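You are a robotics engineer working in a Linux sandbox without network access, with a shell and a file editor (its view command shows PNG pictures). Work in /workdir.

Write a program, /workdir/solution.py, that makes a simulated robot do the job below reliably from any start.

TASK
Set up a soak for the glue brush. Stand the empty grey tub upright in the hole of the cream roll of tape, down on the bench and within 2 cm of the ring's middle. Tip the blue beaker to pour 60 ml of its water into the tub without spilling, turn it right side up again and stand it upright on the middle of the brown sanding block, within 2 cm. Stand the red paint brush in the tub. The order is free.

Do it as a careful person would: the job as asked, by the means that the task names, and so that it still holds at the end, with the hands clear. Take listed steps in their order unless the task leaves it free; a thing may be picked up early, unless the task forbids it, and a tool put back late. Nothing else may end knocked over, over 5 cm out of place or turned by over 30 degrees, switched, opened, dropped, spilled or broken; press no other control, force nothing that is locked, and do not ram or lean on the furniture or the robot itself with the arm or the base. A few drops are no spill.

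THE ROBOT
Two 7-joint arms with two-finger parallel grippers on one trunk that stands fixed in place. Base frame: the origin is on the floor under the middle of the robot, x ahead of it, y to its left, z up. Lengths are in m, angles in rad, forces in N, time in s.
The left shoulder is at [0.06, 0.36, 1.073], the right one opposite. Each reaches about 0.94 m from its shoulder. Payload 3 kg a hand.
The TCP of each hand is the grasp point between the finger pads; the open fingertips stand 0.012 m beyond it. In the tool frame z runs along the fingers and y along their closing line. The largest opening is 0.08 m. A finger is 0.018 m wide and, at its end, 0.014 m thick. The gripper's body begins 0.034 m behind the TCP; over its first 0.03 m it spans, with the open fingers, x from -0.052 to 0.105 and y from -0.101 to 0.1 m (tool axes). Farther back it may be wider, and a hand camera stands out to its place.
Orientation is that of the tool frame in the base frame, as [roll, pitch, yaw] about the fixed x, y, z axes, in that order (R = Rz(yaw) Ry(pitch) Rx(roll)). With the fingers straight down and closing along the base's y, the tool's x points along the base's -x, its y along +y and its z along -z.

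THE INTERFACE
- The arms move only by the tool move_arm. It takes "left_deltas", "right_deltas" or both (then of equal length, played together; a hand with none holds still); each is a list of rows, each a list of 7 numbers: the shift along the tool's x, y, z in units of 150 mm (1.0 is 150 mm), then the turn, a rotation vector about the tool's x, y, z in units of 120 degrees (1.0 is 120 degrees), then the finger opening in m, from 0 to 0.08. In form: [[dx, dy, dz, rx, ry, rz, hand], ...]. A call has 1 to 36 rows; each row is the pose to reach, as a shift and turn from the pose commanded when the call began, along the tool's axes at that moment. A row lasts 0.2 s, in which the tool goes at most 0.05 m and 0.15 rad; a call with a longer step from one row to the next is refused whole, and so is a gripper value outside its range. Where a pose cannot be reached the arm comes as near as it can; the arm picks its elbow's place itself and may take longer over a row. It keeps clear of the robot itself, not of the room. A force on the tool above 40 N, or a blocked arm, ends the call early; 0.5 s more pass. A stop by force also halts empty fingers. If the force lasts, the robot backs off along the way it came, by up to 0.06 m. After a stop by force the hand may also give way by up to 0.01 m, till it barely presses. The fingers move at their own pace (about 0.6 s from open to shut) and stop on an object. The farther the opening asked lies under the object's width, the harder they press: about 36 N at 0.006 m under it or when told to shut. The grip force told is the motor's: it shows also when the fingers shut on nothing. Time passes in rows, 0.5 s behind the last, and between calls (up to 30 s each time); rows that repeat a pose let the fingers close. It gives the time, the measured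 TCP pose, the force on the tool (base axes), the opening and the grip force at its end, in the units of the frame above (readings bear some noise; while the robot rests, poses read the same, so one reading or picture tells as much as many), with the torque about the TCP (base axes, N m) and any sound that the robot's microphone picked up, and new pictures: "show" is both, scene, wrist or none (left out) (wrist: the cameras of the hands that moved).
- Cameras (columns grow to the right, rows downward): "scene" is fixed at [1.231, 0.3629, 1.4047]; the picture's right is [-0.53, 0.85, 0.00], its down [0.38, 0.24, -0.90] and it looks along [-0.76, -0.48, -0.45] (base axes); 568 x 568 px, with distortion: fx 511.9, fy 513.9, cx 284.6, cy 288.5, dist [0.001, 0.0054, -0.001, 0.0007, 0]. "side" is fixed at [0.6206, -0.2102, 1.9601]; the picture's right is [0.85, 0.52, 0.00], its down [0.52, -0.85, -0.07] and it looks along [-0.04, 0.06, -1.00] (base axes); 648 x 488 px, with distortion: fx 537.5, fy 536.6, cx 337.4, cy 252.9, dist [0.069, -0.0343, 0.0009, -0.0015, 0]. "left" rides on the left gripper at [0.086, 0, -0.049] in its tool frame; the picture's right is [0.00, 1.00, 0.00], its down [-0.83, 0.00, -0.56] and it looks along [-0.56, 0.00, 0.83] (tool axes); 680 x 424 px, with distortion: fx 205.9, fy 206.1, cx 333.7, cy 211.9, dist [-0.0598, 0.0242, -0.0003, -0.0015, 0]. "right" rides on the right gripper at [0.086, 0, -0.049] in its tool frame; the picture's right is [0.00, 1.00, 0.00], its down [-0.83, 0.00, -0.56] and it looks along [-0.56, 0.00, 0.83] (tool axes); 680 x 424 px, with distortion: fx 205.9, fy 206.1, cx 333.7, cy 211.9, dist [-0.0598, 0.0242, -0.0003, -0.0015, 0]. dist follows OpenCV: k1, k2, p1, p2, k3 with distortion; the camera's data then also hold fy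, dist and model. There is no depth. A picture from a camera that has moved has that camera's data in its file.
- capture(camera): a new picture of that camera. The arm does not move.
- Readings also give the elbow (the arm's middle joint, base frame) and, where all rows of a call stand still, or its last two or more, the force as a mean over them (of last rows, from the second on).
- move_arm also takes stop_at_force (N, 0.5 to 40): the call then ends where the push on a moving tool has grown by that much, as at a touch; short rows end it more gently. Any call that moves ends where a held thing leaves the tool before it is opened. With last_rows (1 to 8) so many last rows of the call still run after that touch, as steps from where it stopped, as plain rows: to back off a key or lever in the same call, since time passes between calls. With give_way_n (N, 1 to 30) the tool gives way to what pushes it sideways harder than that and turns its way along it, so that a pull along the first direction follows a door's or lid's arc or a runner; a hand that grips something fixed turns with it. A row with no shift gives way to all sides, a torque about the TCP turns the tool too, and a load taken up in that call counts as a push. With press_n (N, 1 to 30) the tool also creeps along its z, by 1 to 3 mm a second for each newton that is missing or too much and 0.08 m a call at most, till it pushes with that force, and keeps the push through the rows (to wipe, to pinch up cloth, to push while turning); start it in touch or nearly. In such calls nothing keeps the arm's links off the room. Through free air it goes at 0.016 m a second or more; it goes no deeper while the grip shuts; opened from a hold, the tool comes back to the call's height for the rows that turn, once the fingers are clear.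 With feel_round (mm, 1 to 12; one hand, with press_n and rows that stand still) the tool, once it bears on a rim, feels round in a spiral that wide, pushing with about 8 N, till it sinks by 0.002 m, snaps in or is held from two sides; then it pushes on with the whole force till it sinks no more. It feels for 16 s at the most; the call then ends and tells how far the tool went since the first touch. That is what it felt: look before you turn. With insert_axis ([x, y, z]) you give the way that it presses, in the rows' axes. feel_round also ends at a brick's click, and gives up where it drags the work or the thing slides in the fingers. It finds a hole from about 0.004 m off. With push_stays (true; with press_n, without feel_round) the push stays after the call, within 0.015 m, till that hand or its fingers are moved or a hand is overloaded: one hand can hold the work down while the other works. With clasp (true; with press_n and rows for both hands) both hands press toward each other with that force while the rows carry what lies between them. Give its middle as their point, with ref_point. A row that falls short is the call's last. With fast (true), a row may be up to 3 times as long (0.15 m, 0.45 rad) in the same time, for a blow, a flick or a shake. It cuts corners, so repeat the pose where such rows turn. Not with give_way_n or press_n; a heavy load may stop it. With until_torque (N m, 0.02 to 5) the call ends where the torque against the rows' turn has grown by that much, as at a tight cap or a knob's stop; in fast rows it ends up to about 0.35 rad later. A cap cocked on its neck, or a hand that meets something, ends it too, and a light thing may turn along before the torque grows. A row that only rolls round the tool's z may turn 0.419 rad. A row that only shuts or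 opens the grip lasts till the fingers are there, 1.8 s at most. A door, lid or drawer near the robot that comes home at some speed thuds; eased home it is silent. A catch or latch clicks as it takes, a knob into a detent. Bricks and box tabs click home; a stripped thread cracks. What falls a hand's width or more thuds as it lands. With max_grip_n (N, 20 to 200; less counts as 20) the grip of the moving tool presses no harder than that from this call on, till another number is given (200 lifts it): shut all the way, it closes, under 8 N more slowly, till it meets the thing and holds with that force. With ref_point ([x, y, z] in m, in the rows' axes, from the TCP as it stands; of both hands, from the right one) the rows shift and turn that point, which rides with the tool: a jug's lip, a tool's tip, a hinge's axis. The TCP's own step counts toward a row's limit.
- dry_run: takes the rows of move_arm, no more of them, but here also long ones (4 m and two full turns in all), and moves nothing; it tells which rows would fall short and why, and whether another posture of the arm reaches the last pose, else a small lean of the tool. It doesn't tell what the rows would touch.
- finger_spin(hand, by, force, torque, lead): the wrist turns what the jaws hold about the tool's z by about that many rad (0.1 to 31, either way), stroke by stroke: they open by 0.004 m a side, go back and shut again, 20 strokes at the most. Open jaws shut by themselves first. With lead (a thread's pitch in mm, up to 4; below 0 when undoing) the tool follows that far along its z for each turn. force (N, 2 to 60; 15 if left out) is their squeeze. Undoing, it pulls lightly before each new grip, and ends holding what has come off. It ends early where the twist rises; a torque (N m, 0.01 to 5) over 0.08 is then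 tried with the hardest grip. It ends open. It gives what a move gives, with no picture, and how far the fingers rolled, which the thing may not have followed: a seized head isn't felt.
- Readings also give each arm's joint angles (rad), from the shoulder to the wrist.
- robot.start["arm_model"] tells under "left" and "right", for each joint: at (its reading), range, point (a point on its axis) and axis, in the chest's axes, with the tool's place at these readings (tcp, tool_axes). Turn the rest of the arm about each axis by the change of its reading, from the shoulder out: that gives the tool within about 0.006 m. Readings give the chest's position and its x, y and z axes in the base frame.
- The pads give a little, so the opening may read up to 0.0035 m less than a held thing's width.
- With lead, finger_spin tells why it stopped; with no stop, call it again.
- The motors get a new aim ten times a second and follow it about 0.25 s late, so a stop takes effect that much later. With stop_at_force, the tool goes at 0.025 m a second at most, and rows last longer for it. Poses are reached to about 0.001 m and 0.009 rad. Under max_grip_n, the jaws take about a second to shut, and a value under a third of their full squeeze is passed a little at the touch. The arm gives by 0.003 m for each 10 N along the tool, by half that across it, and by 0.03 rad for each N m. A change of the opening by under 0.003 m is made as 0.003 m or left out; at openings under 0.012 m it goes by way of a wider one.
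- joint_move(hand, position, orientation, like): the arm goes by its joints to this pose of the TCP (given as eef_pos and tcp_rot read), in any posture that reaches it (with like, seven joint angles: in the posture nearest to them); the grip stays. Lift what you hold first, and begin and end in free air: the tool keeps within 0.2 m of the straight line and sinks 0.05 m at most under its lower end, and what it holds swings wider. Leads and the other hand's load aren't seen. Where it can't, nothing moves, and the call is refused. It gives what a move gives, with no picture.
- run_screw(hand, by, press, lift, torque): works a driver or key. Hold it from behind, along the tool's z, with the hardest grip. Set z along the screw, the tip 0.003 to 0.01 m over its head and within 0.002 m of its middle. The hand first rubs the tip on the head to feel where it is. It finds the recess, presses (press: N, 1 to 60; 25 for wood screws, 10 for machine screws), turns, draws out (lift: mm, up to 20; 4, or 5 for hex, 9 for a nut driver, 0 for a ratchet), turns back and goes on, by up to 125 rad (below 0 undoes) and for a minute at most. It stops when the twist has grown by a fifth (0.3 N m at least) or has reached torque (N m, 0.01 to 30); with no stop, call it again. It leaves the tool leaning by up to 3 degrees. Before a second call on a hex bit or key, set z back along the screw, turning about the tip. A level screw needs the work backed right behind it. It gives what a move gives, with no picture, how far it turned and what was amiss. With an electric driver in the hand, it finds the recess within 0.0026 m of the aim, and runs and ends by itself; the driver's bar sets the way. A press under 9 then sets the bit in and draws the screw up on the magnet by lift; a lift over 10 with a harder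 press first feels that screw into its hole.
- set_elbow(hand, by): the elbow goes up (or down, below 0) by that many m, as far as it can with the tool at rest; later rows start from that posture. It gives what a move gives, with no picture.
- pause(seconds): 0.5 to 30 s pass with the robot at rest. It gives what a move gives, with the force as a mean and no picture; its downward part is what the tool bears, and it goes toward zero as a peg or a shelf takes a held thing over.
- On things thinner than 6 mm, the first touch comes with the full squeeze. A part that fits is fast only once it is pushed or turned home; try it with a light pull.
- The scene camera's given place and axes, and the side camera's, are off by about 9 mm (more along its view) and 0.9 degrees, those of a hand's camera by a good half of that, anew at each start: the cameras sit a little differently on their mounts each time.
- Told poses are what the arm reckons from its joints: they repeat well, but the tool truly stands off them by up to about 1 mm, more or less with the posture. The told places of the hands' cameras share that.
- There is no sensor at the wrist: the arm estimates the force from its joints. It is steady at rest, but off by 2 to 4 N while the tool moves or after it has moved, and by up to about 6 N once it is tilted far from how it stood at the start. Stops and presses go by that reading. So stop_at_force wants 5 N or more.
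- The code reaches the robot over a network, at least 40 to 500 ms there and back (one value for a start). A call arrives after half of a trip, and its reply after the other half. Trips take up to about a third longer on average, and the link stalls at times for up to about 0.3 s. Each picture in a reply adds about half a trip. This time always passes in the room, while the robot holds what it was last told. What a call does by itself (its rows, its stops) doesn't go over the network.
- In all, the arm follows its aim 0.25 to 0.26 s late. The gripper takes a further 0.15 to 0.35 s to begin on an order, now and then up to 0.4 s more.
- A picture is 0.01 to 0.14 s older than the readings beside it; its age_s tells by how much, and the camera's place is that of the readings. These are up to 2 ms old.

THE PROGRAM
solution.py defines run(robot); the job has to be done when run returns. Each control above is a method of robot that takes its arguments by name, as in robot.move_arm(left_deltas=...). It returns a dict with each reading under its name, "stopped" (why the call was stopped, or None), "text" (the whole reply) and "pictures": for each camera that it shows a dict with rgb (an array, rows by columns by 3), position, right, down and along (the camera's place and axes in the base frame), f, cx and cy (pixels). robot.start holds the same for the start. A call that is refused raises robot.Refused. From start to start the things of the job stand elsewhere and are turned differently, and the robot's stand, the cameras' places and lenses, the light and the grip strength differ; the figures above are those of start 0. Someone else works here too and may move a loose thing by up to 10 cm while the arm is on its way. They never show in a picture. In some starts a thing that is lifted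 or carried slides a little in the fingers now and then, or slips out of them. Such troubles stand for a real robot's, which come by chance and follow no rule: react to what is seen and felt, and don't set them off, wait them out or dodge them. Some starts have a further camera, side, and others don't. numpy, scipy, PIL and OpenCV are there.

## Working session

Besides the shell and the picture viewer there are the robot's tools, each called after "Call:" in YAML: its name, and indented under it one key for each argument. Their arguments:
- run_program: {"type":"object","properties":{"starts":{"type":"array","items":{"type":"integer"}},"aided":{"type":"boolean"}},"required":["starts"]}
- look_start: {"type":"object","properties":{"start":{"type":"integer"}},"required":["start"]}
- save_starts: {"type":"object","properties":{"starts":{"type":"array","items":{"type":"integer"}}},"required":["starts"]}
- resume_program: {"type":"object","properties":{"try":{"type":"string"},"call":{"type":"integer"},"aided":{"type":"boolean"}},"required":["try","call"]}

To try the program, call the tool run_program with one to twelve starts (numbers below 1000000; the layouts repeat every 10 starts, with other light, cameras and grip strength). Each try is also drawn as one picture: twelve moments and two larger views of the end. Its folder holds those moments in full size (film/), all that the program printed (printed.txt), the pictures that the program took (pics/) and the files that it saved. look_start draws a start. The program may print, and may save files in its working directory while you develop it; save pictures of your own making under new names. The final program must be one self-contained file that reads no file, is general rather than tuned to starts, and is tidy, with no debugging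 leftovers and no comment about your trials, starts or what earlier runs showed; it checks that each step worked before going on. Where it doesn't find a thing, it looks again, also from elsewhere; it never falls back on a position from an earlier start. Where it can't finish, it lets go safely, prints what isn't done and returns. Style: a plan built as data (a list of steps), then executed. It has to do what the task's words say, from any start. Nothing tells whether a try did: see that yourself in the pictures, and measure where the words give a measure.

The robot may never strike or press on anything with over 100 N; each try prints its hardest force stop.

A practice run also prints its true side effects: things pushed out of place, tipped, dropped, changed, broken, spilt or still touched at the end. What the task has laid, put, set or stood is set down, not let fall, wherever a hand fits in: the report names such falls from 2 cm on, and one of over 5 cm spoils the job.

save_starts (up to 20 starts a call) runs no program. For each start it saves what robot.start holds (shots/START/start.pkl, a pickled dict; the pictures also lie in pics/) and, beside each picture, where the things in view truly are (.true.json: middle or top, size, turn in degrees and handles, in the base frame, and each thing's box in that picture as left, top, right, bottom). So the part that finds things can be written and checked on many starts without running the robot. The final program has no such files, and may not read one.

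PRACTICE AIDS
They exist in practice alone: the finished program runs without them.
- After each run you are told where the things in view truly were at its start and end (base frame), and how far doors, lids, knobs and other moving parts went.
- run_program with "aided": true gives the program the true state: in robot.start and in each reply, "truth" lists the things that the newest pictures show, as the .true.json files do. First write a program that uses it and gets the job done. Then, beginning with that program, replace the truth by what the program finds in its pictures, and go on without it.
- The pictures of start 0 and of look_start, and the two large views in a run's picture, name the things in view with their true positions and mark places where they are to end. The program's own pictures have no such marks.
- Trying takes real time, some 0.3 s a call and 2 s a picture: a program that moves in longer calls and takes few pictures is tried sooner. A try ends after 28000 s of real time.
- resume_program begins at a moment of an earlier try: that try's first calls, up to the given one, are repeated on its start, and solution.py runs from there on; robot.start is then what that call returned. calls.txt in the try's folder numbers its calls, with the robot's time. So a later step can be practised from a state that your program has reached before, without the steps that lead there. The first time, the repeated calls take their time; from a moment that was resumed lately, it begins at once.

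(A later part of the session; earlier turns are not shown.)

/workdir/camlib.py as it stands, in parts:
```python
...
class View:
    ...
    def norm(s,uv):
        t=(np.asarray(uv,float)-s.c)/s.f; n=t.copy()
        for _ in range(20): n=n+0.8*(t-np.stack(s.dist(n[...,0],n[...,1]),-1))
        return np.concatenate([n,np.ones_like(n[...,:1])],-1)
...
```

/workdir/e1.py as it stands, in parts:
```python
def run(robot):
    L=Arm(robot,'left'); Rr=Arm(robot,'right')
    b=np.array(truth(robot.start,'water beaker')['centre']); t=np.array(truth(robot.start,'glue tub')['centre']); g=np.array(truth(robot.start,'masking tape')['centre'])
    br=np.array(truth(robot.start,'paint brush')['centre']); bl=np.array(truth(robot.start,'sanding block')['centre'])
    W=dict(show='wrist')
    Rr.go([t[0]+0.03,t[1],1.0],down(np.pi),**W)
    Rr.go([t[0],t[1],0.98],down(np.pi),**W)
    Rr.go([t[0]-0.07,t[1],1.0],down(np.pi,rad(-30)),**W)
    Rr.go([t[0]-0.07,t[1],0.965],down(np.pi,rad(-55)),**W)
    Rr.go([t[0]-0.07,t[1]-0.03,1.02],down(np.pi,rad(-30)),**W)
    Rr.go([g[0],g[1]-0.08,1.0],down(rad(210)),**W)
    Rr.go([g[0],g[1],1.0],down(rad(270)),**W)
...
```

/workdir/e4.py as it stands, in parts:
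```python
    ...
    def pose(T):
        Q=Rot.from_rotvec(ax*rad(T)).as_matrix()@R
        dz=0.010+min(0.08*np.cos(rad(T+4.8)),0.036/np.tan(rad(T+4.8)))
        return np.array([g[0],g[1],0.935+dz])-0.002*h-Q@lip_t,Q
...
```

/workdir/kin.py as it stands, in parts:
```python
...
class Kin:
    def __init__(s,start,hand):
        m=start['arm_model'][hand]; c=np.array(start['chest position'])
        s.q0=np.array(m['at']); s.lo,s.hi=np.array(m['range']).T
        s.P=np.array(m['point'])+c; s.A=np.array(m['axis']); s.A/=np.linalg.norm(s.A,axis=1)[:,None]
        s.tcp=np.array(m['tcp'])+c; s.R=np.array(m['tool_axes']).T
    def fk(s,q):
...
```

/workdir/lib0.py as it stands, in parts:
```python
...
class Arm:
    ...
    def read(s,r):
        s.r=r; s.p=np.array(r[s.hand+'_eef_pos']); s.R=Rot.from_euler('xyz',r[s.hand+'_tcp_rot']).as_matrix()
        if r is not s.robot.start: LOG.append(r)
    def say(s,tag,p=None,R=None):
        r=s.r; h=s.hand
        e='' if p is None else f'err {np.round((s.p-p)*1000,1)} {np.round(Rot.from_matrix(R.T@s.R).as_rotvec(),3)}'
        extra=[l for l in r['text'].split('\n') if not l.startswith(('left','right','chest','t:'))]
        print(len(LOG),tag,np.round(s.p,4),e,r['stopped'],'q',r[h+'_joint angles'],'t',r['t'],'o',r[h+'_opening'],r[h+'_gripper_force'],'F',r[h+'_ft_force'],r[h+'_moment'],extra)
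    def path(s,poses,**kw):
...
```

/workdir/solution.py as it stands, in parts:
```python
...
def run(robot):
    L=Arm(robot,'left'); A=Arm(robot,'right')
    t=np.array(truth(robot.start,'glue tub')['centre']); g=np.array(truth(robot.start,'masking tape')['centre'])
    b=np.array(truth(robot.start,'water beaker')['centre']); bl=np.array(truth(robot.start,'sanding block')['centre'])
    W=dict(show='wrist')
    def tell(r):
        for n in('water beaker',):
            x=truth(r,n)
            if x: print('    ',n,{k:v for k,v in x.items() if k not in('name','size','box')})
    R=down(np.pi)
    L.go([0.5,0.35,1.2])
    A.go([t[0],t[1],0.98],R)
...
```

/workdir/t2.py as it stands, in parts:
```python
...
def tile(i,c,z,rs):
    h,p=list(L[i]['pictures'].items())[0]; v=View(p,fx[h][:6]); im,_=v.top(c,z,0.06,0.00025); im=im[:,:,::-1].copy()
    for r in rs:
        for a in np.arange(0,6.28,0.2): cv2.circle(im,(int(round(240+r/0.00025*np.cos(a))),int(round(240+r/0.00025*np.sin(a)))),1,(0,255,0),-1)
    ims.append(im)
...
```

View /workdir/v/a.png

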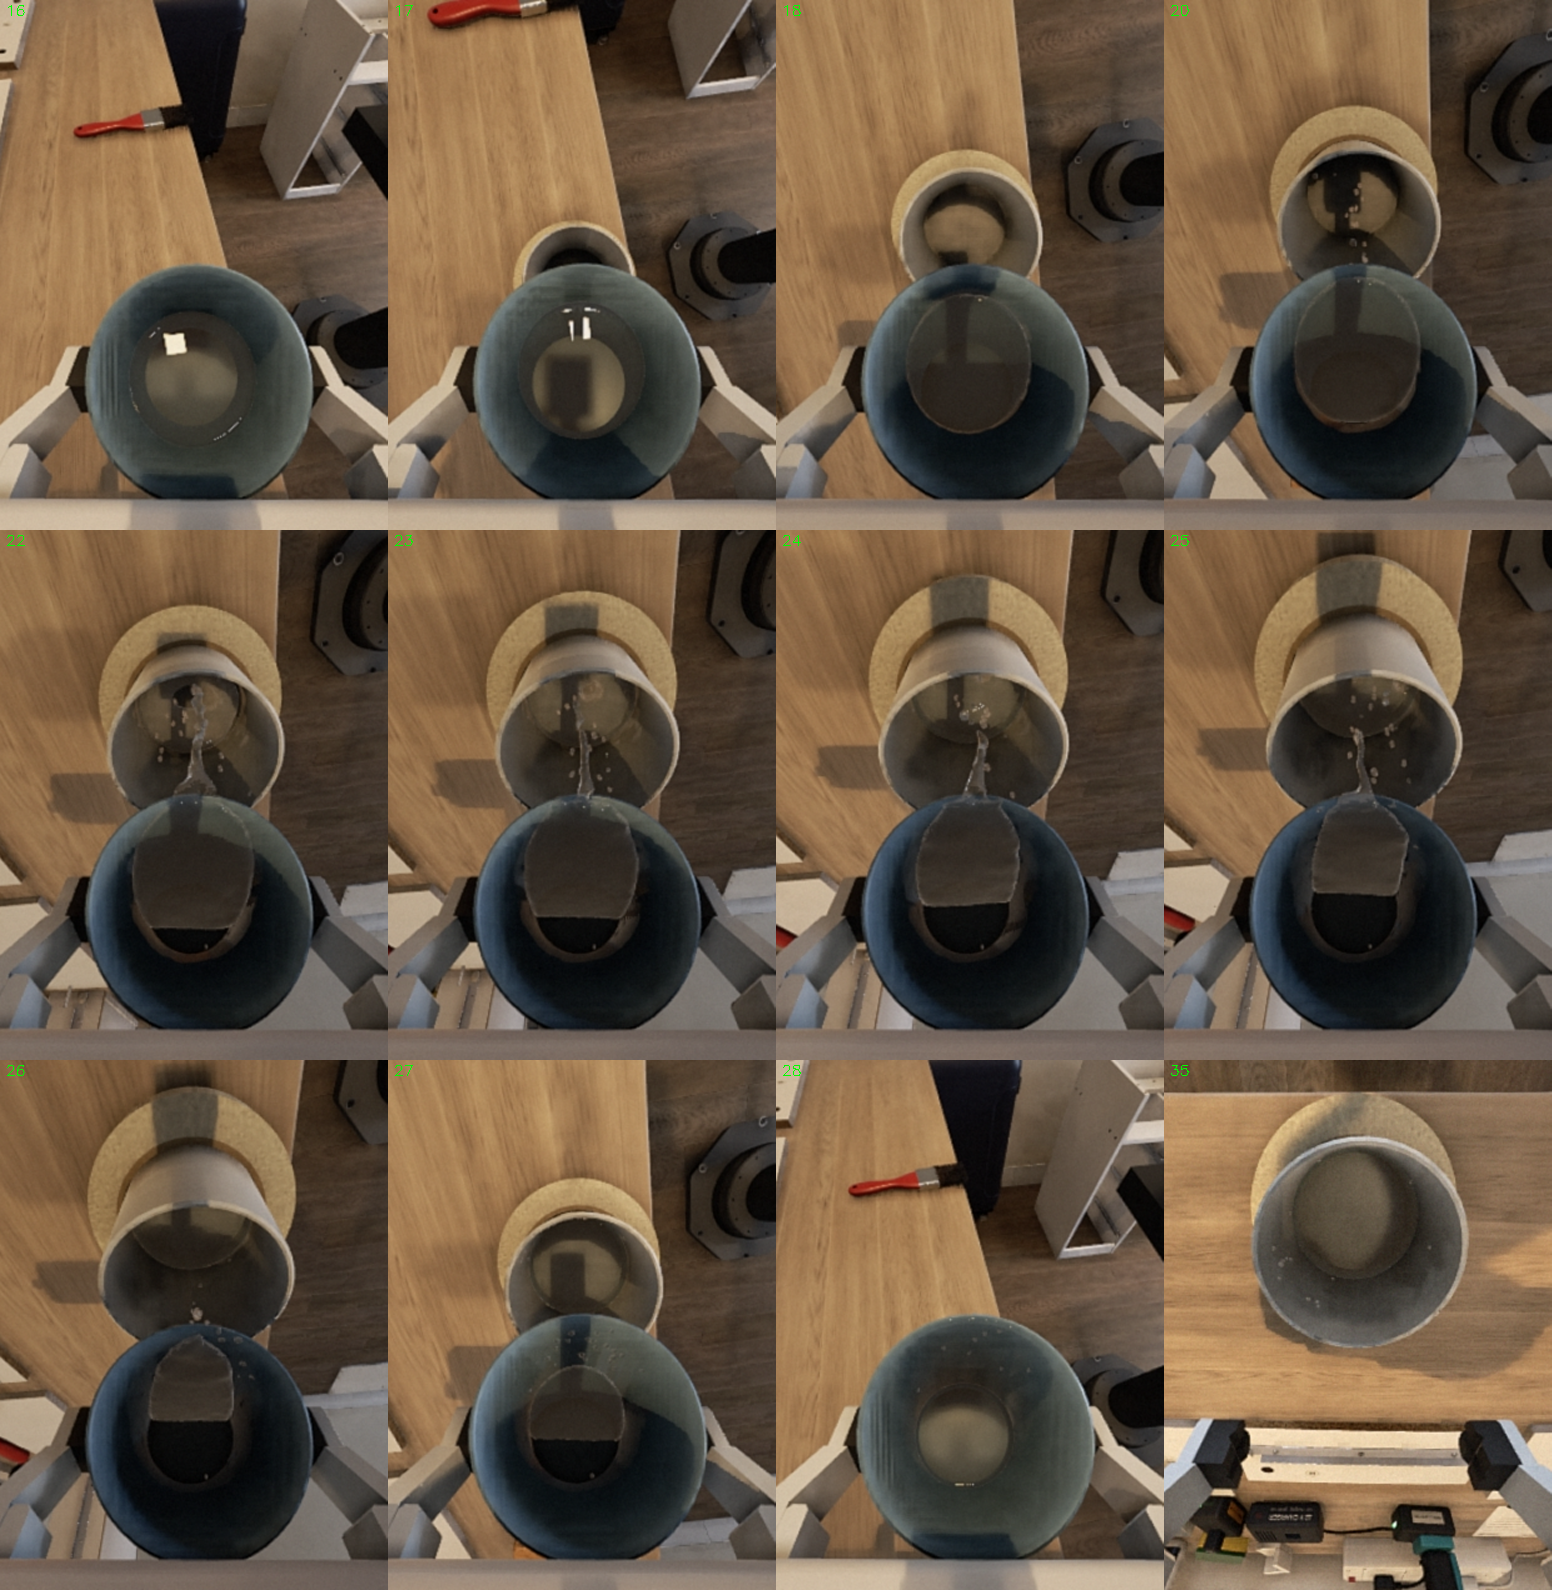

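```bash
cd /workdir; df -h . | tail -1; mkdir -p src; cat > src/a_head.py <<'EOF'
"""Set up a soak for the glue brush.

The tub goes into the tape ring, 60 ml of water are poured into it, the beaker is stood on the
sanding block and the brush in the tub. Everything is found with the two hand cameras.
Lengths are in m, angles in rad and volumes in ml.
"""
from collections import namedtuple
from itertools import product

import cv2
import numpy as np
from scipy import ndimage
from scipy.optimize import brentq, least_squares, minimize
from scipy.spatial.transform import Rotation

rad = np.radians
UP = np.array([0.0, 0.0, 1.0])

DOSE = 60.0
BENCH_GUESS = 0.85
TUB_R, TUB_H, TUB_FLOOR = 0.0375, 0.085, 0.004
RING_R, RING_CORE_R, RING_HOLE_R, RING_H = 0.056, 0.041, 0.038, 0.025
BEAKER_R, BEAKER_FOOT_R, BEAKER_H = 0.0335, 0.0268, 0.080
BLOCK_SIZE = np.array([0.110, 0.062, 0.030])
BRUSH_LENGTH, BRUSH_HALF_THICK = 0.176, 0.006
OPEN = 0.08


class Setback(Exception):
    """A step did not work out; it may be tried again."""


# ---------------------------------------------------------------- geometry

def unit(v):
    return v / np.linalg.norm(v, axis=-1, keepdims=True)


def level(heading):
    return np.array([np.cos(heading), np.sin(heading), 0.0])


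def bearing(v):
    return np.arctan2(v[1], v[0])


def turn(rotvec):
    return Rotation.from_rotvec(rotvec).as_matrix()


def rotvec_of(matrix):
    return Rotation.from_matrix(matrix).as_rotvec()


def apart(a, b):
    """Distance of two points as seen from above."""
    return np.hypot(a[0] - b[0], a[1] - b[1])


def at_height(point, z):
    return np.array([point[0], point[1], z])


class Pose(namedtuple("Pose", "p R")):
    """A rigid placement: origin p and axes R (as columns)."""

    def __matmul__(self, other):
        return Pose(self.p + self.R @ other.p, self.R @ other.R)

    def inverse(self):
        return Pose(-self.R.T @ self.p, self.R.T)

    def place(self, points):
        return np.asarray(points) @ self.R.T + self.p

    def shifted(self, by):
        return Pose(self.p + by, self.R)

    def toward(self, other, share):
        spin = turn(share * rotvec_of(self.R.T @ other.R))
        return Pose(self.p + share * (other.p - self.p), self.R @ spin)

    def gap(self, other):
        return np.linalg.norm(other.p - self.p), np.linalg.norm(rotvec_of(self.R.T @ other.R))


def tool_axes(heading, lean=0.0):
    """Fingers down with the camera toward `heading`; `lean` swings the fingertips that way."""
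    z = level(heading) * np.sin(lean) - UP * np.cos(lean)
    x = level(heading) * np.cos(lean) + UP * np.sin(lean)
    return np.column_stack([x, np.cross(z, x), z])


def box_points(xs, ys, zs):
    return np.array(list(product(xs, ys, zs)), float)


EOF
cat > src/b_arm.py <<'EOF'
# ---------------------------------------------------------------- the arms

HAND_HULL = np.vstack([
    box_points([-0.022, 0.022], np.linspace(-0.101, 0.101, 9), [-0.034]),
    box_points([-0.032, 0.032], np.linspace(-0.101, 0.101, 9), [-0.06, -0.10]),
    box_points([-0.052], [-0.025, 0, 0.025], [-0.034, -0.08]),
    box_points([0.068, 0.105], [-0.02, 0, 0.02], [-0.034, -0.07]),
    box_points([-0.045, 0.045], [-0.045, 0.045], [-0.14, -0.2]),
])
FINGER_HULL = np.vstack([box_points([-0.009, 0.009], [-0.054, -0.04, 0.04, 0.054], [0.012]),
                         box_points([-0.011, 0.011], [-0.066, 0.066], [-0.025])])
WRIST_RADIUS = 0.075


class Chain:
    """Forward and inverse kinematics of one arm, for many postures at once."""

    def __init__(self, start, side):
        model, chest = start["arm_model"][side], np.array(start["chest position"])
        self.home = np.array(model["at"])
        self.low, self.high = np.array(model["range"]).T
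        self.points = np.array(model["point"]) + chest
        self.axes = unit(np.array(model["axis"]))
        self.tool = Pose(np.array(model["tcp"]) + chest, np.array(model["tool_axes"]).T)

    def forward(self, q):
        """Tool origins, tool axes, joint points and Jacobians (turns weighted by 0.3 m)."""
        R, t = np.tile(np.eye(3), (len(q), 1, 1)), np.zeros((len(q), 3))
        points, axes = [], []
        for point, axis, angle in zip(self.points, self.axes, (q - self.home).T):
            points.append(R @ point + t)
            axes.append(R @ axis)
            R = R @ turn(angle[:, None] * axis)
            t = points[-1] - R @ point
        points, axes, p = np.stack(points, 1), np.stack(axes, 1), R @ self.tool.p + t
        jacobian = np.concatenate([np.cross(axes, p[:, None] - points), 0.3 * axes], 2)
        return p, R @ self.tool.R, points, jacobian.transpose(0, 2, 1)

    def margins(self, q):
        return np.minimum(q - self.low, self.high - q)

    def solve(self, q, p, R, rounds):
        """Move the postures q toward the poses (p, R); also gives what is left of the way."""
        for _ in range(rounds):
            here, axes, _, jacobian = self.forward(q)
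            miss = np.hstack([p - here, 0.3 * rotvec_of(R @ axes.transpose(0, 2, 1))])
            free = jacobian * np.clip(self.margins(q) / 0.5, 0.05, 1)[:, None]
            system = free @ jacobian.transpose(0, 2, 1) + 2e-4 * np.eye(6)
            step = (free.transpose(0, 2, 1) @ np.linalg.solve(system, miss[..., None]))[..., 0]
            step /= np.maximum(1, np.abs(step).max(1, keepdims=True) / 0.3)
            q = np.clip(q + step, self.low, self.high)
        return q, np.linalg.norm(miss, axis=1)


Route = namedtuple("Route", "tag poses extra", defaults=[0.0])
Choice = namedtuple("Choice", "tag poses posture cost")


def clearance(points, posts, floor):
    """Least distance from each set of points to the floor and to upright posts (x, y, radius, top)."""
    least = points[..., 2].min(-1) - floor
    for x, y, radius, top in posts:
        out = np.hypot(points[..., 0] - x, points[..., 1] - y) - radius
        over = points[..., 2] - top
        away = np.where((out > 0) & (over > 0), np.hypot(out, over), np.maximum(out, over))
        least = np.minimum(least, away.min(-1))
    return least


def rate_routes(chain, routes, posts, floor, posture=None, fingers=True):
    """Rank equally long tool routes by reach, joint room and clearance; impossible ones are left out.

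    With a posture they are followed from there, otherwise from any elbow-up posture.
    """
    if posture is None:
        seeds = [[0, 0.5, 0, 1.6, q5, 1.0, q7] for q5 in (-1.2, 1.2) for q7 in (-2.6, -0.9, 1.0)]
    else:
        seeds = [posture]
    p = np.repeat([[pose.p for pose in route.poses] for route in routes], len(seeds), 0)
    R = np.repeat([[pose.R for pose in route.poses] for route in routes], len(seeds), 0)
    q, _ = chain.solve(np.tile(seeds, (len(routes), 1)).astype(float), p[:, 0], R[:, 0], 25)
    first, hull = q, np.vstack([HAND_HULL, FINGER_HULL]) if fingers else HAND_HULL
    worst, travel = np.zeros(len(q)), np.zeros(len(q))
    for k in range(p.shape[1]):
        before = q
        q, miss = chain.solve(q, p[:, k], R[:, k], 8)
        _, _, joints, jacobian = chain.forward(q)
        hand = p[:, k, None] + hull @ R[:, k].transpose(0, 2, 1)
        room = np.minimum(clearance(hand, posts, floor),
                          clearance(joints[:, 3:], posts, floor) - WRIST_RADIUS)
        overhang = np.maximum(hand[..., 0].max(1), joints[:, 5:, 0].max(1) + 0.05) - p[:, k, 0]
        agility = np.linalg.svd(jacobian, compute_uv=False)[:, -1]
        cost = (3 * np.maximum(0, 1 - chain.margins(q).min(1) / 0.45) ** 2
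                + 4 * np.maximum(0, 1 - agility / 0.09) ** 2
                + 4 * np.maximum(0, 1 - room / 0.02) ** 2
                + 8 * np.maximum(0, overhang - 0.09) + 0.3 * np.abs(q[:, 2]))
        worst = np.maximum(worst, np.where((miss > 0.0015) | (room < 0.002), np.inf, cost))
        travel += np.abs(q - before).max(1)
    total = worst + 0.15 * travel + np.repeat([route.extra for route in routes], len(seeds))
    return [Choice(routes[i // len(seeds)].tag, routes[i // len(seeds)].poses, first[i], total[i])
            for i in np.argsort(total) if np.isfinite(total[i])]


class Arm:
    """One arm with its gripper; keeps track of the measured and of the commanded pose."""

    def __init__(self, robot, side):
        self.robot, self.side = robot, side
        self.chain = Chain(robot.start, side)
        self.shoulder = self.chain.points[0]
        self.jaws = OPEN
        self.aim = None
        self.note(robot.start)

    def note(self, reply):
        """Take in the readings of a reply."""
        self.stopped = reply["stopped"]
        axes = Rotation.from_euler("xyz", reply[self.side + "_tcp_rot"]).as_matrix()
        self.pose = Pose(np.array(reply[self.side + "_eef_pos"]), axes)
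        self.posture = np.array(reply[self.side + "_joint angles"])
        self.opening = reply[self.side + "_opening"]
        off = np.inf if self.aim is None or self.stopped else np.dot(self.aim.gap(self.pose), [1, 0.15])
        self.aim = self.pose if off > 0.006 else self.aim.toward(self.pose, 0.2)
        TRACE(self, reply)

    def send(self, poses, **options):
        """Play the poses as rows; tells whether the call ran to its end."""
        back = self.aim.inverse()
        steps = [back @ pose for pose in poses]
        rows = [[*(s.p / 0.15), *(rotvec_of(s.R) / rad(120)), self.jaws] for s in steps]
        reply = self.robot.move_arm(**{self.side + "_deltas": np.array(rows).tolist()}, **options)
        self.aim = poses[-1]
        self.note(reply)
        return not self.stopped

    def glide(self, *poses, speed=0.15, spin=0.55, hold=0.0, **options):
        """Go through the poses with a soft start and end; tells whether nothing stopped the arm."""
        keys = [self.aim, *poses]
        gaps = np.array([a.gap(b) for a, b in zip(keys, keys[1:])])
        times = np.r_[0, np.cumsum(np.max(gaps / [speed, spin], axis=1) + 1e-6)]
        ramp = min(0.6, times[-1])
        count = int(np.ceil((times[-1] + ramp) / 0.2))
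        clock = (np.arange(count) + 0.5) * (times[-1] + ramp) / count
        pace = np.minimum(1, np.minimum(clock, clock[::-1]) / ramp)
        marks = np.interp(np.cumsum(pace) / pace.sum() * times[-1], times, np.arange(len(keys)))
        index = np.minimum(marks.astype(int), len(keys) - 2)
        rows = [keys[i].toward(keys[i + 1], mark - i) for i, mark in zip(index, marks)]
        rows += [poses[-1]] * int(round(hold / 0.2))
        return all(self.send(rows[i:i + 36], **options) for i in range(0, len(rows), 36))

    def move(self, *poses, **options):
        """Like glide, but the last pose has to be reached."""
        if not self.glide(*poses, **options):
            raise Setback(f"the {self.side} arm was stopped: {self.stopped}")
        shift, twist = self.pose.gap(poses[-1])
        if shift > 0.008 or twist > 0.05:
            raise Setback(f"the {self.side} arm fell short by {shift * 1000:.0f} mm")

    def swing(self, pose, posture):
        """Go through free air, by the joints, to the pose in the given posture."""
        try:
            reply = self.robot.joint_move(hand=self.side, position=pose.p.tolist(), like=posture.tolist(),
                                          orientation=Rotation.from_matrix(pose.R).as_euler("xyz").tolist())
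        except self.robot.Refused as refusal:
            raise Setback(f"the {self.side} arm could not swing round: {refusal}")
        self.aim = pose
        self.note(reply)
        if self.stopped:
            raise Setback(f"the {self.side} arm was stopped: {self.stopped}")

    def grip(self, opening):
        self.jaws = opening
        self.send([self.aim] * 3)

    def rest(self, seconds):
        self.note(self.robot.pause(seconds=seconds))

    def outward(self, point):
        """Heading from the shoulder to a point."""
        return bearing(point - self.shoulder)


EOF
cat > src/c_routes.py <<'EOF'
# ---------------------------------------------------------------- routes

TUB_GRIP_DEPTH, BEAKER_GRIP_DEPTH, BRUSH_GRIP_AT = 0.019, 0.015, 0.140
BRUSH_SLANT = rad(16)
TRAVEL_HEIGHT = 0.22


def between(a, b, count):
    """Evenly spread poses after a, up to b."""
    return [a.toward(b, k / count) for k in range(1, count + 1)]


def swivel(pose, pivot, target, angle, count):
    """Poses that carry `pivot` to `target` while they turn by `angle` about the vertical."""
    spins = [(k / count, turn(UP * angle * k / count)) for k in range(1, count + 1)]
    return [Pose(pivot + share * (target - pivot) + spin @ (pose.p - pivot), spin @ pose.R)
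            for share, spin in spins]


def tub_grip(foot, heading, lean):
    return Pose(foot + UP * (TUB_H - TUB_GRIP_DEPTH + 0.012 * np.sin(abs(lean))), tool_axes(heading, lean))


def tub_routes(arm, tub, ring):
    """Ways to take the tub from above and to carry it into the ring."""
    routes = []
    for offset, lean in product(rad(np.arange(0, 360, 20)), rad([0, 12, 24])):
        heading = arm.outward((tub + ring) / 2) + offset
        grip = tub_grip(tub, heading, lean)
        seat = grip.shifted(ring - tub)
        poses = [grip.shifted(UP * 0.14), grip.shifted(UP * 0.05), grip, grip.shifted(UP * 0.04),
                 seat.shifted(UP * 0.04), seat, seat.shifted(UP * 0.08)]
        routes.append(Route((heading, lean), poses, 1.5 * lean + 0.15 * np.cos(offset)))
    return routes


def beaker_grip(foot, heading, lean):
    return Pose(foot + UP * (BEAKER_H - BEAKER_GRIP_DEPTH) - 0.005 * level(heading), tool_axes(heading, lean))


def beside(grip):
    """Where the open hand waits before it slides round the beaker."""
    return grip.shifted(0.03 * UP - 0.025 * grip.R[:, 2])


def beaker_routes(arm, beaker):
    """Ways to take the beaker from its side, with the camera looking down into it."""
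    inward = -np.sign(arm.shoulder[1])
    routes = []
    for offset, lean in product(rad(np.arange(30, 125, 10)), rad([60, 50])):
        heading = arm.outward(beaker) + inward * offset
        grip = beaker_grip(beaker, heading, lean)
        poses = [beside(grip).shifted(UP * 0.11), beside(grip), grip, grip.shifted(UP * 0.10)]
        routes.append(Route((heading, lean), poses, 3 * (rad(60) - lean)))
    return routes


def tipped_beaker(tub, heading, tilt):
    """The beaker, its x toward the lip, tipped over the tub's middle and just clear of its rim."""
    wall = tilt + np.arctan2(BEAKER_R - BEAKER_FOOT_R, BEAKER_H)
    rise = 0.013 + min(BEAKER_H * np.cos(wall), (TUB_R - 0.002) / np.tan(wall))
    axes = turn(UP * heading) @ turn([0, tilt, 0])
    lip = tub + UP * (TUB_H + rise) - 0.002 * level(heading)
    return Pose(lip - axes @ [BEAKER_R, 0, BEAKER_H], axes)


def with_lip(held, skew):
    """The beaker's pose in the hand with its x turned `skew` away from the fingers' direction."""
    axis = held.R[:, 2]
    x = turn(axis * skew) @ unit(np.cross([0, -1, 0], axis) * np.sign(axis[0]) * -1)
    return Pose(held.p, np.column_stack([x, np.cross(axis, x), axis]))


def wrapped(angle):
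    return (angle + np.pi) % (2 * np.pi) - np.pi


def carry(tool, held, goal, count=6):
    """Tool poses that take a held thing, upright as it is, to the pose `goal`."""
    now = tool @ held
    angle = wrapped(bearing(goal.R[:, 0]) - bearing(now.R[:, 0]))
    return swivel(tool, now.p, goal.p, angle, count)[:-1] + [goal @ held.inverse()]


def pour_routes(tool, held, tub, last_tilt):
    """Ways to bring the held beaker over the tub and to tip it."""
    routes = []
    for spin, skew in product(rad(np.arange(-70, 71, 10)), rad([-40, -20, 0, 20, 40])):
        lipped = with_lip(held, skew)
        heading = bearing((tool @ lipped).R[:, 0]) + spin
        poses = carry(tool, lipped, tipped_beaker(tub, heading, 0))
        poses += [tipped_beaker(tub, heading, t) @ lipped.inverse() for t in np.linspace(0, last_tilt, 9)[1:]]
        routes.append(Route((heading, skew), poses, 0.6 * skew ** 2))
    return routes


def set_down_routes(tool, held, spot):
    """Ways to stand the held beaker on a spot and to draw the hand away."""
    routes, lipped = [], with_lip(held, 0)
    now = tool @ lipped
    for spin in rad(np.arange(-90, 91, 10)):
        axes = turn(UP * (bearing(now.R[:, 0]) + spin))
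        down = Pose(spot, axes) @ lipped.inverse()
        poses = carry(tool, lipped, Pose(at_height(spot, now.p[2]), axes))
        routes.append(Route(spin, poses + [down, beside(down), beside(down).shifted(UP * 0.1)]))
    return routes


def brush_grip(brush, flip, lean):
    """The tool round the handle; the brush's frame has x from the bristle tips to the handle, z up."""
    heading = bearing(brush.R[:, 0]) + flip
    tips = 0.012 * np.cos(lean) + 0.009 * abs(np.sin(lean))
    spot = brush.place([BRUSH_GRIP_AT - 0.006 * np.sin(lean) * np.cos(flip), 0, 0])
    return Pose(spot + UP * (tips + 0.0015 - BRUSH_HALF_THICK), tool_axes(heading, lean))


def standing_brush(tub, heading, slant):
    """The brush on the tub's floor, its handle slanting toward `heading`."""
    axes = turn(UP * heading) @ turn([0, slant - np.pi / 2, 0])
    return Pose(tub + UP * (TUB_FLOOR + 0.002), axes)


def dip_poses(tub, heading, held):
    """Tool poses over the tub, on its floor and against its rim."""
    steep = standing_brush(tub, heading, BRUSH_SLANT / 2)
    brush = [steep.shifted(UP * (TUB_H + 0.015)), steep, standing_brush(tub, heading, BRUSH_SLANT)]
    return [pose @ held.inverse() for pose in brush]


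def dip_routes(tool, held, tub):
    """Ways to turn the held brush bristles down and to stand it in the tub."""
    routes, now = [], tool @ held
    facing = bearing(np.cross(now.R[:, 1], UP))
    for spin in rad(np.arange(-200, 201, 20)):
        over, floor, rim = dip_poses(tub, facing + spin, held)
        start = Pose(tool.p, turn(-UP * spin) @ over.R)
        poses = [Pose(tool.p + (over.p - tool.p) * k / 10,
                      turn(UP * spin * k / 10) @ tool.toward(start, k / 10).R) for k in range(1, 11)]
        routes.append(Route(facing + spin, poses + [floor, rim, rim.shifted(-0.05 * rim.R[:, 2])]))
    return routes


def brush_routes(brush):
    """Ways to pinch the handle, with the camera at either end of the brush."""
    routes = []
    for flip, lean in [(0, 0), (0, rad(-8)), (0, rad(8)), (np.pi, rad(30)), (np.pi, rad(24))]:
        grip = brush_grip(brush, flip, lean)
        routes.append(Route((flip, lean), [grip.shifted(UP * 0.2), grip.shifted(UP * 0.06), grip]))
    return routes


EOF
cat > t4.py <<'EOF'
import pickle,time,sys
TRACE=lambda *a:None
for f in('a_head','b_arm','c_routes'): exec(open(f'src/{f}.py').read())
class Rb: pass
rb=Rb(); rb.start=pickle.load(open('shots/0/start.pkl','rb'))
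L,Rr=Arm(rb,'left'),Arm(rb,'right')
lay=[((.594,-.304),(.749,-.042),(.763,.109),(.619,.197),(.732,-.461,-128)),((.752,-.197),(.678,.038),(.596,.187),(.741,.338),(.711,-.558,106)),
((.72,-.164),(.663,-.015),(.721,.095),(.753,.368),(.683,-.342,-176)),((.685,-.196),(.687,.105),(.581,.157),(.618,.279),(.599,-.568,47)),
((.694,-.231),(.553,.117),(.69,.104),(.596,.343),(.638,-.538,94)),((.765,-.289),(.72,-.1),(.681,.081),(.796,.331),(.712,-.454,177)),
((.586,-.205),(.68,-.06),(.718,.094),(.653,.35),(.549,-.455,-123)),((.63,-.183),(.66,-.02),(.542,.224),(.567,.37),(.609,-.356,102)),
((.742,-.163),(.73,-.015),(.752,.145),(.655,.365),(.72,-.337,-112)),((.796,-.156),(.7,-.02),(.74,.307),(.809,.442),(.66,-.394,82))]
Z=0.85; P=lambda a:np.array([a[0],a[1],Z]); dg=lambda t:np.round(np.degrees(t)).tolist()
def endq(arm,c):
    q=c.posture[None]
    for p in c.poses: q,_=arm.chain.solve(q,p.p[None],p.R[None],10)
    return q[0]
for i,(t,g,b,k,br) in enumerate(lay):
    t0=time.time(); t,g,b,k=map(P,(t,g,b,k)); po=lambda p,r,h:(p[0],p[1],r,Z+h)
    ring,beak,blk,tub=po(g,RING_R,RING_H),po(b,BEAKER_R,BEAKER_H),po(k,0.06,0.03),po(g,TUB_R,TUB_H)
    o=f'{i} '
    for A in (Rr,L):
        c=rate_routes(A.chain,tub_routes(A,t,g),[beak,blk],Z); o+=f'tub{A.side[0]} '+(f'{dg(c[0].tag)} {c[0].cost:.2f} ' if c else '- ')
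    c=rate_routes(L.chain,beaker_routes(L,b),[ring,tub,blk],Z)[0]; o+=f'| grip {dg(c.tag)} {c.cost:.2f} '
    held=c.poses[2].inverse()@Pose(b,np.eye(3))
    d=rate_routes(L.chain,pour_routes(c.poses[-1],held,g,rad(78)),[ring,tub,blk],Z,endq(L,c))[0]; o+=f'| pour {dg(d.tag)} {d.cost:.2f} {np.round(endq(L,d),1)}'
    q=endq(L,d._replace(poses=d.poses[:6]))
    e=rate_routes(L.chain,set_down_routes(d.poses[5],held,k+UP*0.03),[ring,tub,blk],Z,q)[0]; o+=f'| set {dg(bearing(e.poses[6].R[:,2]))} {e.cost:.2f}'
    ax=turn(UP*rad(br[2]+180)); B=Pose(np.array([br[0],br[1],Z+0.006])-ax[:,0]*0.088,ax); o+='\n     brush '
    seen=[]
    for c in rate_routes(Rr.chain,brush_routes(B),[ring,tub],Z,fingers=False):
        key=(c.tag,round(c.posture[6]))
        if key in seen: continue
        seen.append(key); held=c.poses[2].inverse()@B
        d=rate_routes(Rr.chain,dip_routes(c.poses[0],held,g),[ring,tub,po(k,BEAKER_R,0.11)],Z,c.posture)
        o+=f'{dg(c.tag)} {c.cost:.1f}+'+(f'{d[0].cost:.1f}; ' if d else 'x; ')
    print(o,f'{time.time()-t0:.1f}s')
EOF
python3 t4.py
```

```text
/dev/vda        252G  1.7G   80G   2% /Traceback (most recent call last):
  File "/workdir/t4.py", line 25, in <module>
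    d=rate_routes(L.chain,pour_routes(c.poses[-1],held,g,rad(78)),[ring,tub,blk],Z,endq(L,c))[0]; o+=f'| pour {dg(d.tag)} {d.cost:.2f} {np.round(endq(L,d),1)}'
      ~~~~~~~~~~~~~~~~~~~~~~~~~~~~~~~~~~~~~~~~~~~~~~~~~~~~~~~~~~~~~~~~~~~~~~~~~~~~~~~~~~~~~~~^^^
IndexError: list index out of range
```

```bash
cd /workdir; sed -i 's/unit(np.cross(\[0, -1, 0\], axis) \* np.sign(axis\[0\]) \* -1)/unit(np.cross(axis, [0, 1, 0]))/' src/c_routes.py; python3 t4.py
```

```text
0 tubr [197.0, 0.0] 0.35 tubl [-41.0, 24.0] 1.71 | grip [-70.0, 60.0] 0.08 | pour [-120.0, -20.0] 0.61 [ 1.   0.8 -0.6  1.3  0.1  0.8  1.7]| set -50.0 0.36
     brush [180.0, 24.0] 1.2+0.6; [0.0, 8.0] 1.4+3.3; [0.0, 0.0] 1.9+1.3; [0.0, -8.0] 2.3+1.7; [180.0, 30.0] 2.4+1.0; [0.0, 8.0] 3.5+3.7; [0.0, 0.0] 3.6+2.1; [0.0, -8.0] 3.7+1.7;  0.9s
1 tubr [203.0, 0.0] 0.01 tubl - | grip [-68.0, 60.0] 0.11 | pour [-128.0, -20.0] 0.70 [ 0.9  0.4 -0.5  1.9 -0.2  0.5  1.7]| set -68.0 0.34
     brush [0.0, 8.0] 0.2+3.3; [0.0, 0.0] 0.2+0.7; [0.0, -8.0] 0.3+0.4; [180.0, 24.0] 1.7+0.9;  0.7s
2 tubr [203.0, 0.0] -0.01 tubl [-35.0, 24.0] 1.58 | grip [-72.0, 60.0] 0.10 | pour [-132.0, -20.0] 0.68 [ 1.   0.5 -0.5  1.8 -0.1  0.5  1.7]| set -62.0 0.37
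     brush [0.0, 8.0] 0.1+3.4; [0.0, 0.0] 0.2+0.8; [0.0, -8.0] 0.3+0.5; [180.0, 24.0] 2.5+0.7;  0.7s
3 tubr [367.0, 12.0] 0.75 tubl [-33.0, 24.0] 1.38 | grip [-51.0, 60.0] 0.18 | pour [-111.0, 0.0] 0.68 [ 0.7  0.5 -0.3  1.6 -0.2  1.1  1.7]| set -111.0 0.44
     brush [180.0, 30.0] 0.1+0.6; [0.0, -8.0] 0.1+0.5; [180.0, 24.0] 0.1+1.2; [0.0, 0.0] 0.1+0.8; [0.0, 8.0] 0.2+3.4;  0.7s
4 tubr [188.0, 0.0] 0.07 tubl [-37.0, 24.0] 4.01 | grip [-102.0, 60.0] 0.32 | pour [-122.0, 0.0] 0.67 [ 0.6  0.1 -0.1  2.2 -0.4  0.9  1.8]| set -92.0 0.48
     brush [0.0, 0.0] 0.2+0.8; [0.0, 8.0] 0.2+3.4; [0.0, -8.0] 0.2+0.5; [180.0, 24.0] 0.2+0.8; [180.0, 30.0] 0.2+0.8;  0.7s
5 tubr [214.0, 0.0] 0.01 tubl - | grip [-74.0, 60.0] 0.12 | pour [-124.0, -20.0] 0.74 [ 1.   0.8 -0.6  1.3  0.1  0.8  1.7]| set -54.0 0.32
     brush [0.0, 8.0] 0.2+3.5; [0.0, 0.0] 0.3+0.8; [0.0, -8.0] 0.6+0.6;  0.7s
6 tubr [182.0, 0.0] 0.07 tubl [-41.0, 12.0] 0.65 | grip [-72.0, 60.0] 0.10 | pour [-132.0, -20.0] 0.68 [ 1.   0.6 -0.5  1.6 -0.   0.6  1.6]| set -82.0 0.44
     brush [180.0, 24.0] 0.3+0.5; [180.0, 30.0] 0.4+0.5; [0.0, 8.0] 1.4+3.3; [0.0, 0.0] 2.8+1.4; [0.0, 8.0] 3.5+3.6; [0.0, 0.0] 3.6+3.1; [0.0, -8.0] 3.7+3.1;  0.8s
7 tubr [184.0, 0.0] 0.03 tubl [-38.0, 12.0] 0.77 | grip [-56.0, 60.0] 0.17 | pour [-116.0, 0.0] 0.76 [ 0.8  0.6 -0.3  1.4 -0.2  1.2  1.8]| set -86.0 0.50
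     brush [0.0, 8.0] 0.2+3.3; [0.0, 0.0] 0.2+0.7; [0.0, -8.0] 0.2+0.4; [180.0, 24.0] 0.3+0.7; [180.0, 30.0] 0.3+0.7;  0.7s
8 tubr [202.0, 0.0] 0.12 tubl [-34.0, 24.0] 2.19 | grip [-67.0, 60.0] 0.09 | pour [-127.0, -20.0] 0.73 [ 1.   0.7 -0.5  1.5  0.1  0.7  1.6]| set -47.0 0.40
     brush [180.0, 24.0] 0.4+0.5; [180.0, 30.0] 0.5+0.6; [0.0, 8.0] 1.0+3.3; [0.0, 0.0] 1.4+1.0; [0.0, -8.0] 1.8+1.3; [0.0, 8.0] 3.7+3.8; [0.0, 0.0] 3.7+1.8;  0.8s
9 tubr [362.0, 12.0] 0.64 tubl - | grip [-64.0, 60.0] 0.09 | pour [-114.0, 0.0] 0.67 [ 0.8  0.8 -0.3  1.2 -0.1  1.2  1.7]| set -54.0 0.41
     brush [0.0, -8.0] 0.2+0.4; [0.0, 0.0] 0.2+0.6; [180.0, 30.0] 0.2+0.8; [0.0, 8.0] 0.2+3.3; [180.0, 24.0] 0.2+1.0; [0.0, 8.0] 0.3+3.3;  0.8s
```

```bash
cd /workdir; cat > src/dev.py <<'EOF'
import pickle
LOG = []; TAG = ['']
def TRACE(arm, r):
    if r is arm.robot.start: return
    LOG.append(dict(side=arm.side, tag=TAG[0], r={k: v for k, v in r.items() if k != 'text'}, pose=tuple(arm.pose), aim=tuple(arm.aim)))
    h = arm.side
    extra = [l for l in r['text'].split('\n') if not l.startswith(('left', 'right', 'chest', 't:'))]
    DBG.append(f"{len(LOG)} {TAG[0]} {h[0]} t={r['t']} {np.round(arm.pose.p, 4)} off={np.round((arm.pose.p-arm.aim.p)*1000,1)} o={r[h+'_opening']} g={r[h+'_gripper_force']} F={r[h+'_ft_force']} q={np.round(arm.posture,2)} {extra}")
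DBG = []
def SAVE(robot):
    for e in LOG:
        for p in e['r'].get('pictures', {}).values():
            if isinstance(p['rgb'], np.ndarray): p['rgb'] = cv2.imencode('.png', p['rgb'])[1].tobytes()
    pickle.dump(dict(start=robot.start, log=LOG), open('log.pkl', 'wb'))
    open('dbg.txt', 'w').write('\n'.join(DBG) + '\n')
EOF
cat > e5.py <<'EOF'
def run(robot):
    try: job(robot)
    except Setback as e: print('SETBACK',TAG[0],e)
    finally: SAVE(robot)

def job(robot):
    L,R=Arm(robot,'left'),Arm(robot,'right'); Z=0.85; T={}
    NAMES={'glue tub':'tub','masking tape':'ring','water beaker':'beaker','sanding block':'block','paint brush':'brush'}
    def absorb(r):
        for t in r['truth']:
            n=NAMES.get(t['name'])
            if n:
                if n in T and n!=HELD[0] and np.linalg.norm(np.subtract(T[n]['centre'],t['centre']))>0.006: print('MOVED',n,T[n]['centre'],t['centre'],t['tilt'],'at',TAG[0],len(LOG))
                T[n]=t
    HELD=[None]
    def look(A,tag):
        TAG[0]=tag; r=robot.capture(camera=A.side); absorb(r)
        LOG.append(dict(side=A.side,tag=tag,r=r,pose=tuple(A.pose),aim=tuple(A.aim)))
        if HELD[0]:
            t=T[HELD[0]]; DBG.append(f"{len(LOG)}   look {tag} in hand {np.round(A.pose.inverse().place(t['centre'])*1000,1)} tilt {t['tilt']}")
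    foot=lambda n:at_height(T[n]['centre'],Z)
    def posts(*names):
        S=dict(tub=(TUB_R,TUB_H),ring=(RING_R,RING_H),beaker=(BEAKER_R,BEAKER_H),block=(0.06,0.03))
        return [(*T[n]['centre'][:2],S[n][0],T[n]['foot_top_z'][1]) for n in names]
    def park(A):
        s=np.sign(A.shoulder[1]); p=Pose(np.array([0.5,0.45*s,1.15]),tool_axes(np.pi))
        A.swing(p,A.chain.solve(A.chain.home[None],p.p[None],p.R[None],20)[0][0])
    absorb(robot.start)
    for A,y in((L,0.24),(R,-0.3)):
        A.move(Pose(np.array([0.62,y,1.13]),tool_axes(np.pi))); look(A,'survey')
    park(L)
    R.move(Pose(foot('ring')+UP*0.17,tool_axes(np.pi))) if apart(foot('ring'),R.shoulder)<0.77 else None
    look(R,'ring')
    c=rate_routes(R.chain,tub_routes(R,foot('tub'),foot('ring')),posts('beaker','block'),Z)[0]
    R.swing(c.poses[0],c.posture); look(R,'tub_high')
    R.move(tub_grip(foot('tub'),*c.tag).shifted(UP*0.065)); look(R,'tub_mid')
    R.move(tub_grip(foot('tub'),*c.tag).shifted(UP*0.042)); look(R,'tub_low')
    g=tub_grip(foot('tub'),*c.tag); R.move(g,stop_at_force=8); R.grip(0.0); HELD[0]='tub'; look(R,'tub_held')
    off=R.pose.p-foot('tub')
    R.move(g.shifted(UP*0.036)); look(R,'tub_lift')
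    R.move(Pose(foot('ring')+off+UP*0.036,g.R)); look(R,'tub_over')
    R.move(Pose(foot('ring')+off+UP*0.028,g.R)); look(R,'tub_near')
    ok=R.glide(Pose(foot('ring')+off-UP*0.001,g.R),speed=0.02,stop_at_force=22); look(R,'tub_in'); print('seat',ok,R.pose.p[2]-Z-off[2])
    R.grip(OPEN); HELD[0]=None
    R.move(R.aim.shifted(UP*0.07),speed=0.08); look(R,'tub_done')
    R.move(R.aim.shifted(UP*0.07)); park(R)
    c=rate_routes(L.chain,beaker_routes(L,foot('beaker')),posts('tub','ring','block'),Z)[0]
    L.swing(c.poses[0],c.posture); look(L,'beaker_high')
    g=beaker_grip(foot('beaker'),*c.tag); L.move(beside(g).shifted(UP*0.03)); look(L,'beaker_mid')
    g=beaker_grip(foot('beaker'),*c.tag); L.move(beside(g)); look(L,'beaker_low')
    g=beaker_grip(foot('beaker'),*c.tag); L.move(g,stop_at_force=8); look(L,'beaker_open'); L.grip(0.0); HELD[0]='beaker'; look(L,'beaker_held')
    held=L.pose.inverse()@Pose(foot('beaker'),np.eye(3))
    L.move(g.shifted(UP*0.10),speed=0.08); look(L,'beaker_lift')
    c=rate_routes(L.chain,pour_routes(L.aim,held,foot('tub'),rad(76)),posts('tub','ring','block'),Z,L.posture)[0]
    hd,skew=c.tag; held=with_lip(held,skew); print('pour',np.degrees(c.tag).round(),c.cost)
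    tip=lambda a,b:[tipped_beaker(foot('tub'),hd,t)@held.inverse() for t in np.linspace(rad(a),rad(b),2+abs(a-b)//5)]
    L.move(*c.poses[:6],speed=0.08,spin=0.35); look(L,'up0')
    L.move(*tip(0,20),spin=0.3,speed=0.08,hold=1); look(L,'t20')
    L.move(*tip(20,35),spin=0.2,speed=0.08,hold=1); look(L,'t35')
    L.move(*tip(35,58),spin=0.1,hold=3); look(L,'t58')
    L.move(*tip(58,0),spin=0.3,speed=0.08,hold=1); look(L,'up1')
    L.move(*tip(0,50),spin=0.3,speed=0.08); L.move(*tip(50,66),spin=0.1,hold=3); look(L,'t66')
    L.move(*tip(66,35),spin=0.3,speed=0.08,hold=1); look(L,'t35b')
    L.move(*tip(35,0),spin=0.3,speed=0.08,hold=1); look(L,'up2')
    spot=foot('block')+UP*0.03
    c=rate_routes(L.chain,set_down_routes(L.aim,held,spot),posts('tub','ring','block'),Z,L.posture)[0]
    h=c.poses[5].R[:,2]; h=unit(h*[1,1,0])
    L.move(*c.poses[:5],c.poses[5].shifted(-0.07*h),speed=0.08,spin=0.35); look(L,'block_view')
    sh=foot('block')+UP*0.03-spot
    L.move(c.poses[5].shifted(sh),c.poses[6].shifted(sh+UP*0.008),speed=0.08); look(L,'block_near')
    L.glide(c.poses[6].shifted(sh-UP*0.002),speed=0.01,stop_at_force=6); L.grip(OPEN); HELD[0]=None
    L.move(beside(L.aim),speed=0.05); L.move(L.aim.shifted(UP*0.1)); look(L,'beaker_done'); park(L)
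    def brush():
        ax=turn(UP*rad(T['brush']['yaw']+180)); return Pose(foot('brush')+UP*0.006-ax[:,0]*0.088,ax)
    best=None
    for c in rate_routes(R.chain,brush_routes(brush()),posts('tub','ring'),Z,fingers=False)[:12]:
        d=rate_routes(R.chain,dip_routes(c.poses[0],c.poses[2].inverse()@brush(),foot('tub')),posts('tub','ring','beaker'),Z,c.posture)
        if d and (best is None or c.cost+d[0].cost<best[0]): best=(c.cost+d[0].cost,c)
    c=best[1]; print('brush',np.degrees(c.tag),best[0])
    R.swing(c.poses[0],c.posture); look(R,'brush_high')
    R.jaws=0.045
    R.move(brush_grip(brush(),*c.tag).shifted(UP*0.06)); look(R,'brush_low')
    g=brush_grip(brush(),*c.tag); R.move(g.shifted(UP*0.012)); R.glide(g,stop_at_force=8); R.grip(0.0); HELD[0]='brush'; look(R,'brush_held')
    held=R.pose.inverse()@brush()
    R.move(g.shifted(UP*0.2)); look(R,'brush_lift')
    c=rate_routes(R.chain,dip_routes(R.aim,held,foot('tub')),posts('tub','ring','beaker'),Z,R.posture)[0]
    R.move(*c.poses[:10]); look(R,'brush_over')
    P=dip_poses(foot('tub'),c.tag,held)
    R.move(P[1].shifted(UP*0.02),speed=0.06); look(R,'brush_mid'); R.glide(P[1],P[2],speed=0.02,stop_at_force=6); look(R,'brush_in')
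    R.grip(0.045); HELD[0]=None; look(R,'brush_free')
    R.move(R.aim.shifted(-0.05*R.aim.R[:,2]),speed=0.05); look(R,'brush_back'); R.move(R.aim.shifted(UP*0.1)); look(R,'brush_done'); park(R); look(R,'end')
    print({n:(t['centre'],t['tilt']) for n,t in T.items()})
EOF
cat src/a_head.py src/b_arm.py src/c_routes.py src/dev.py e5.py > solution.py
```

```text
(no output)
```

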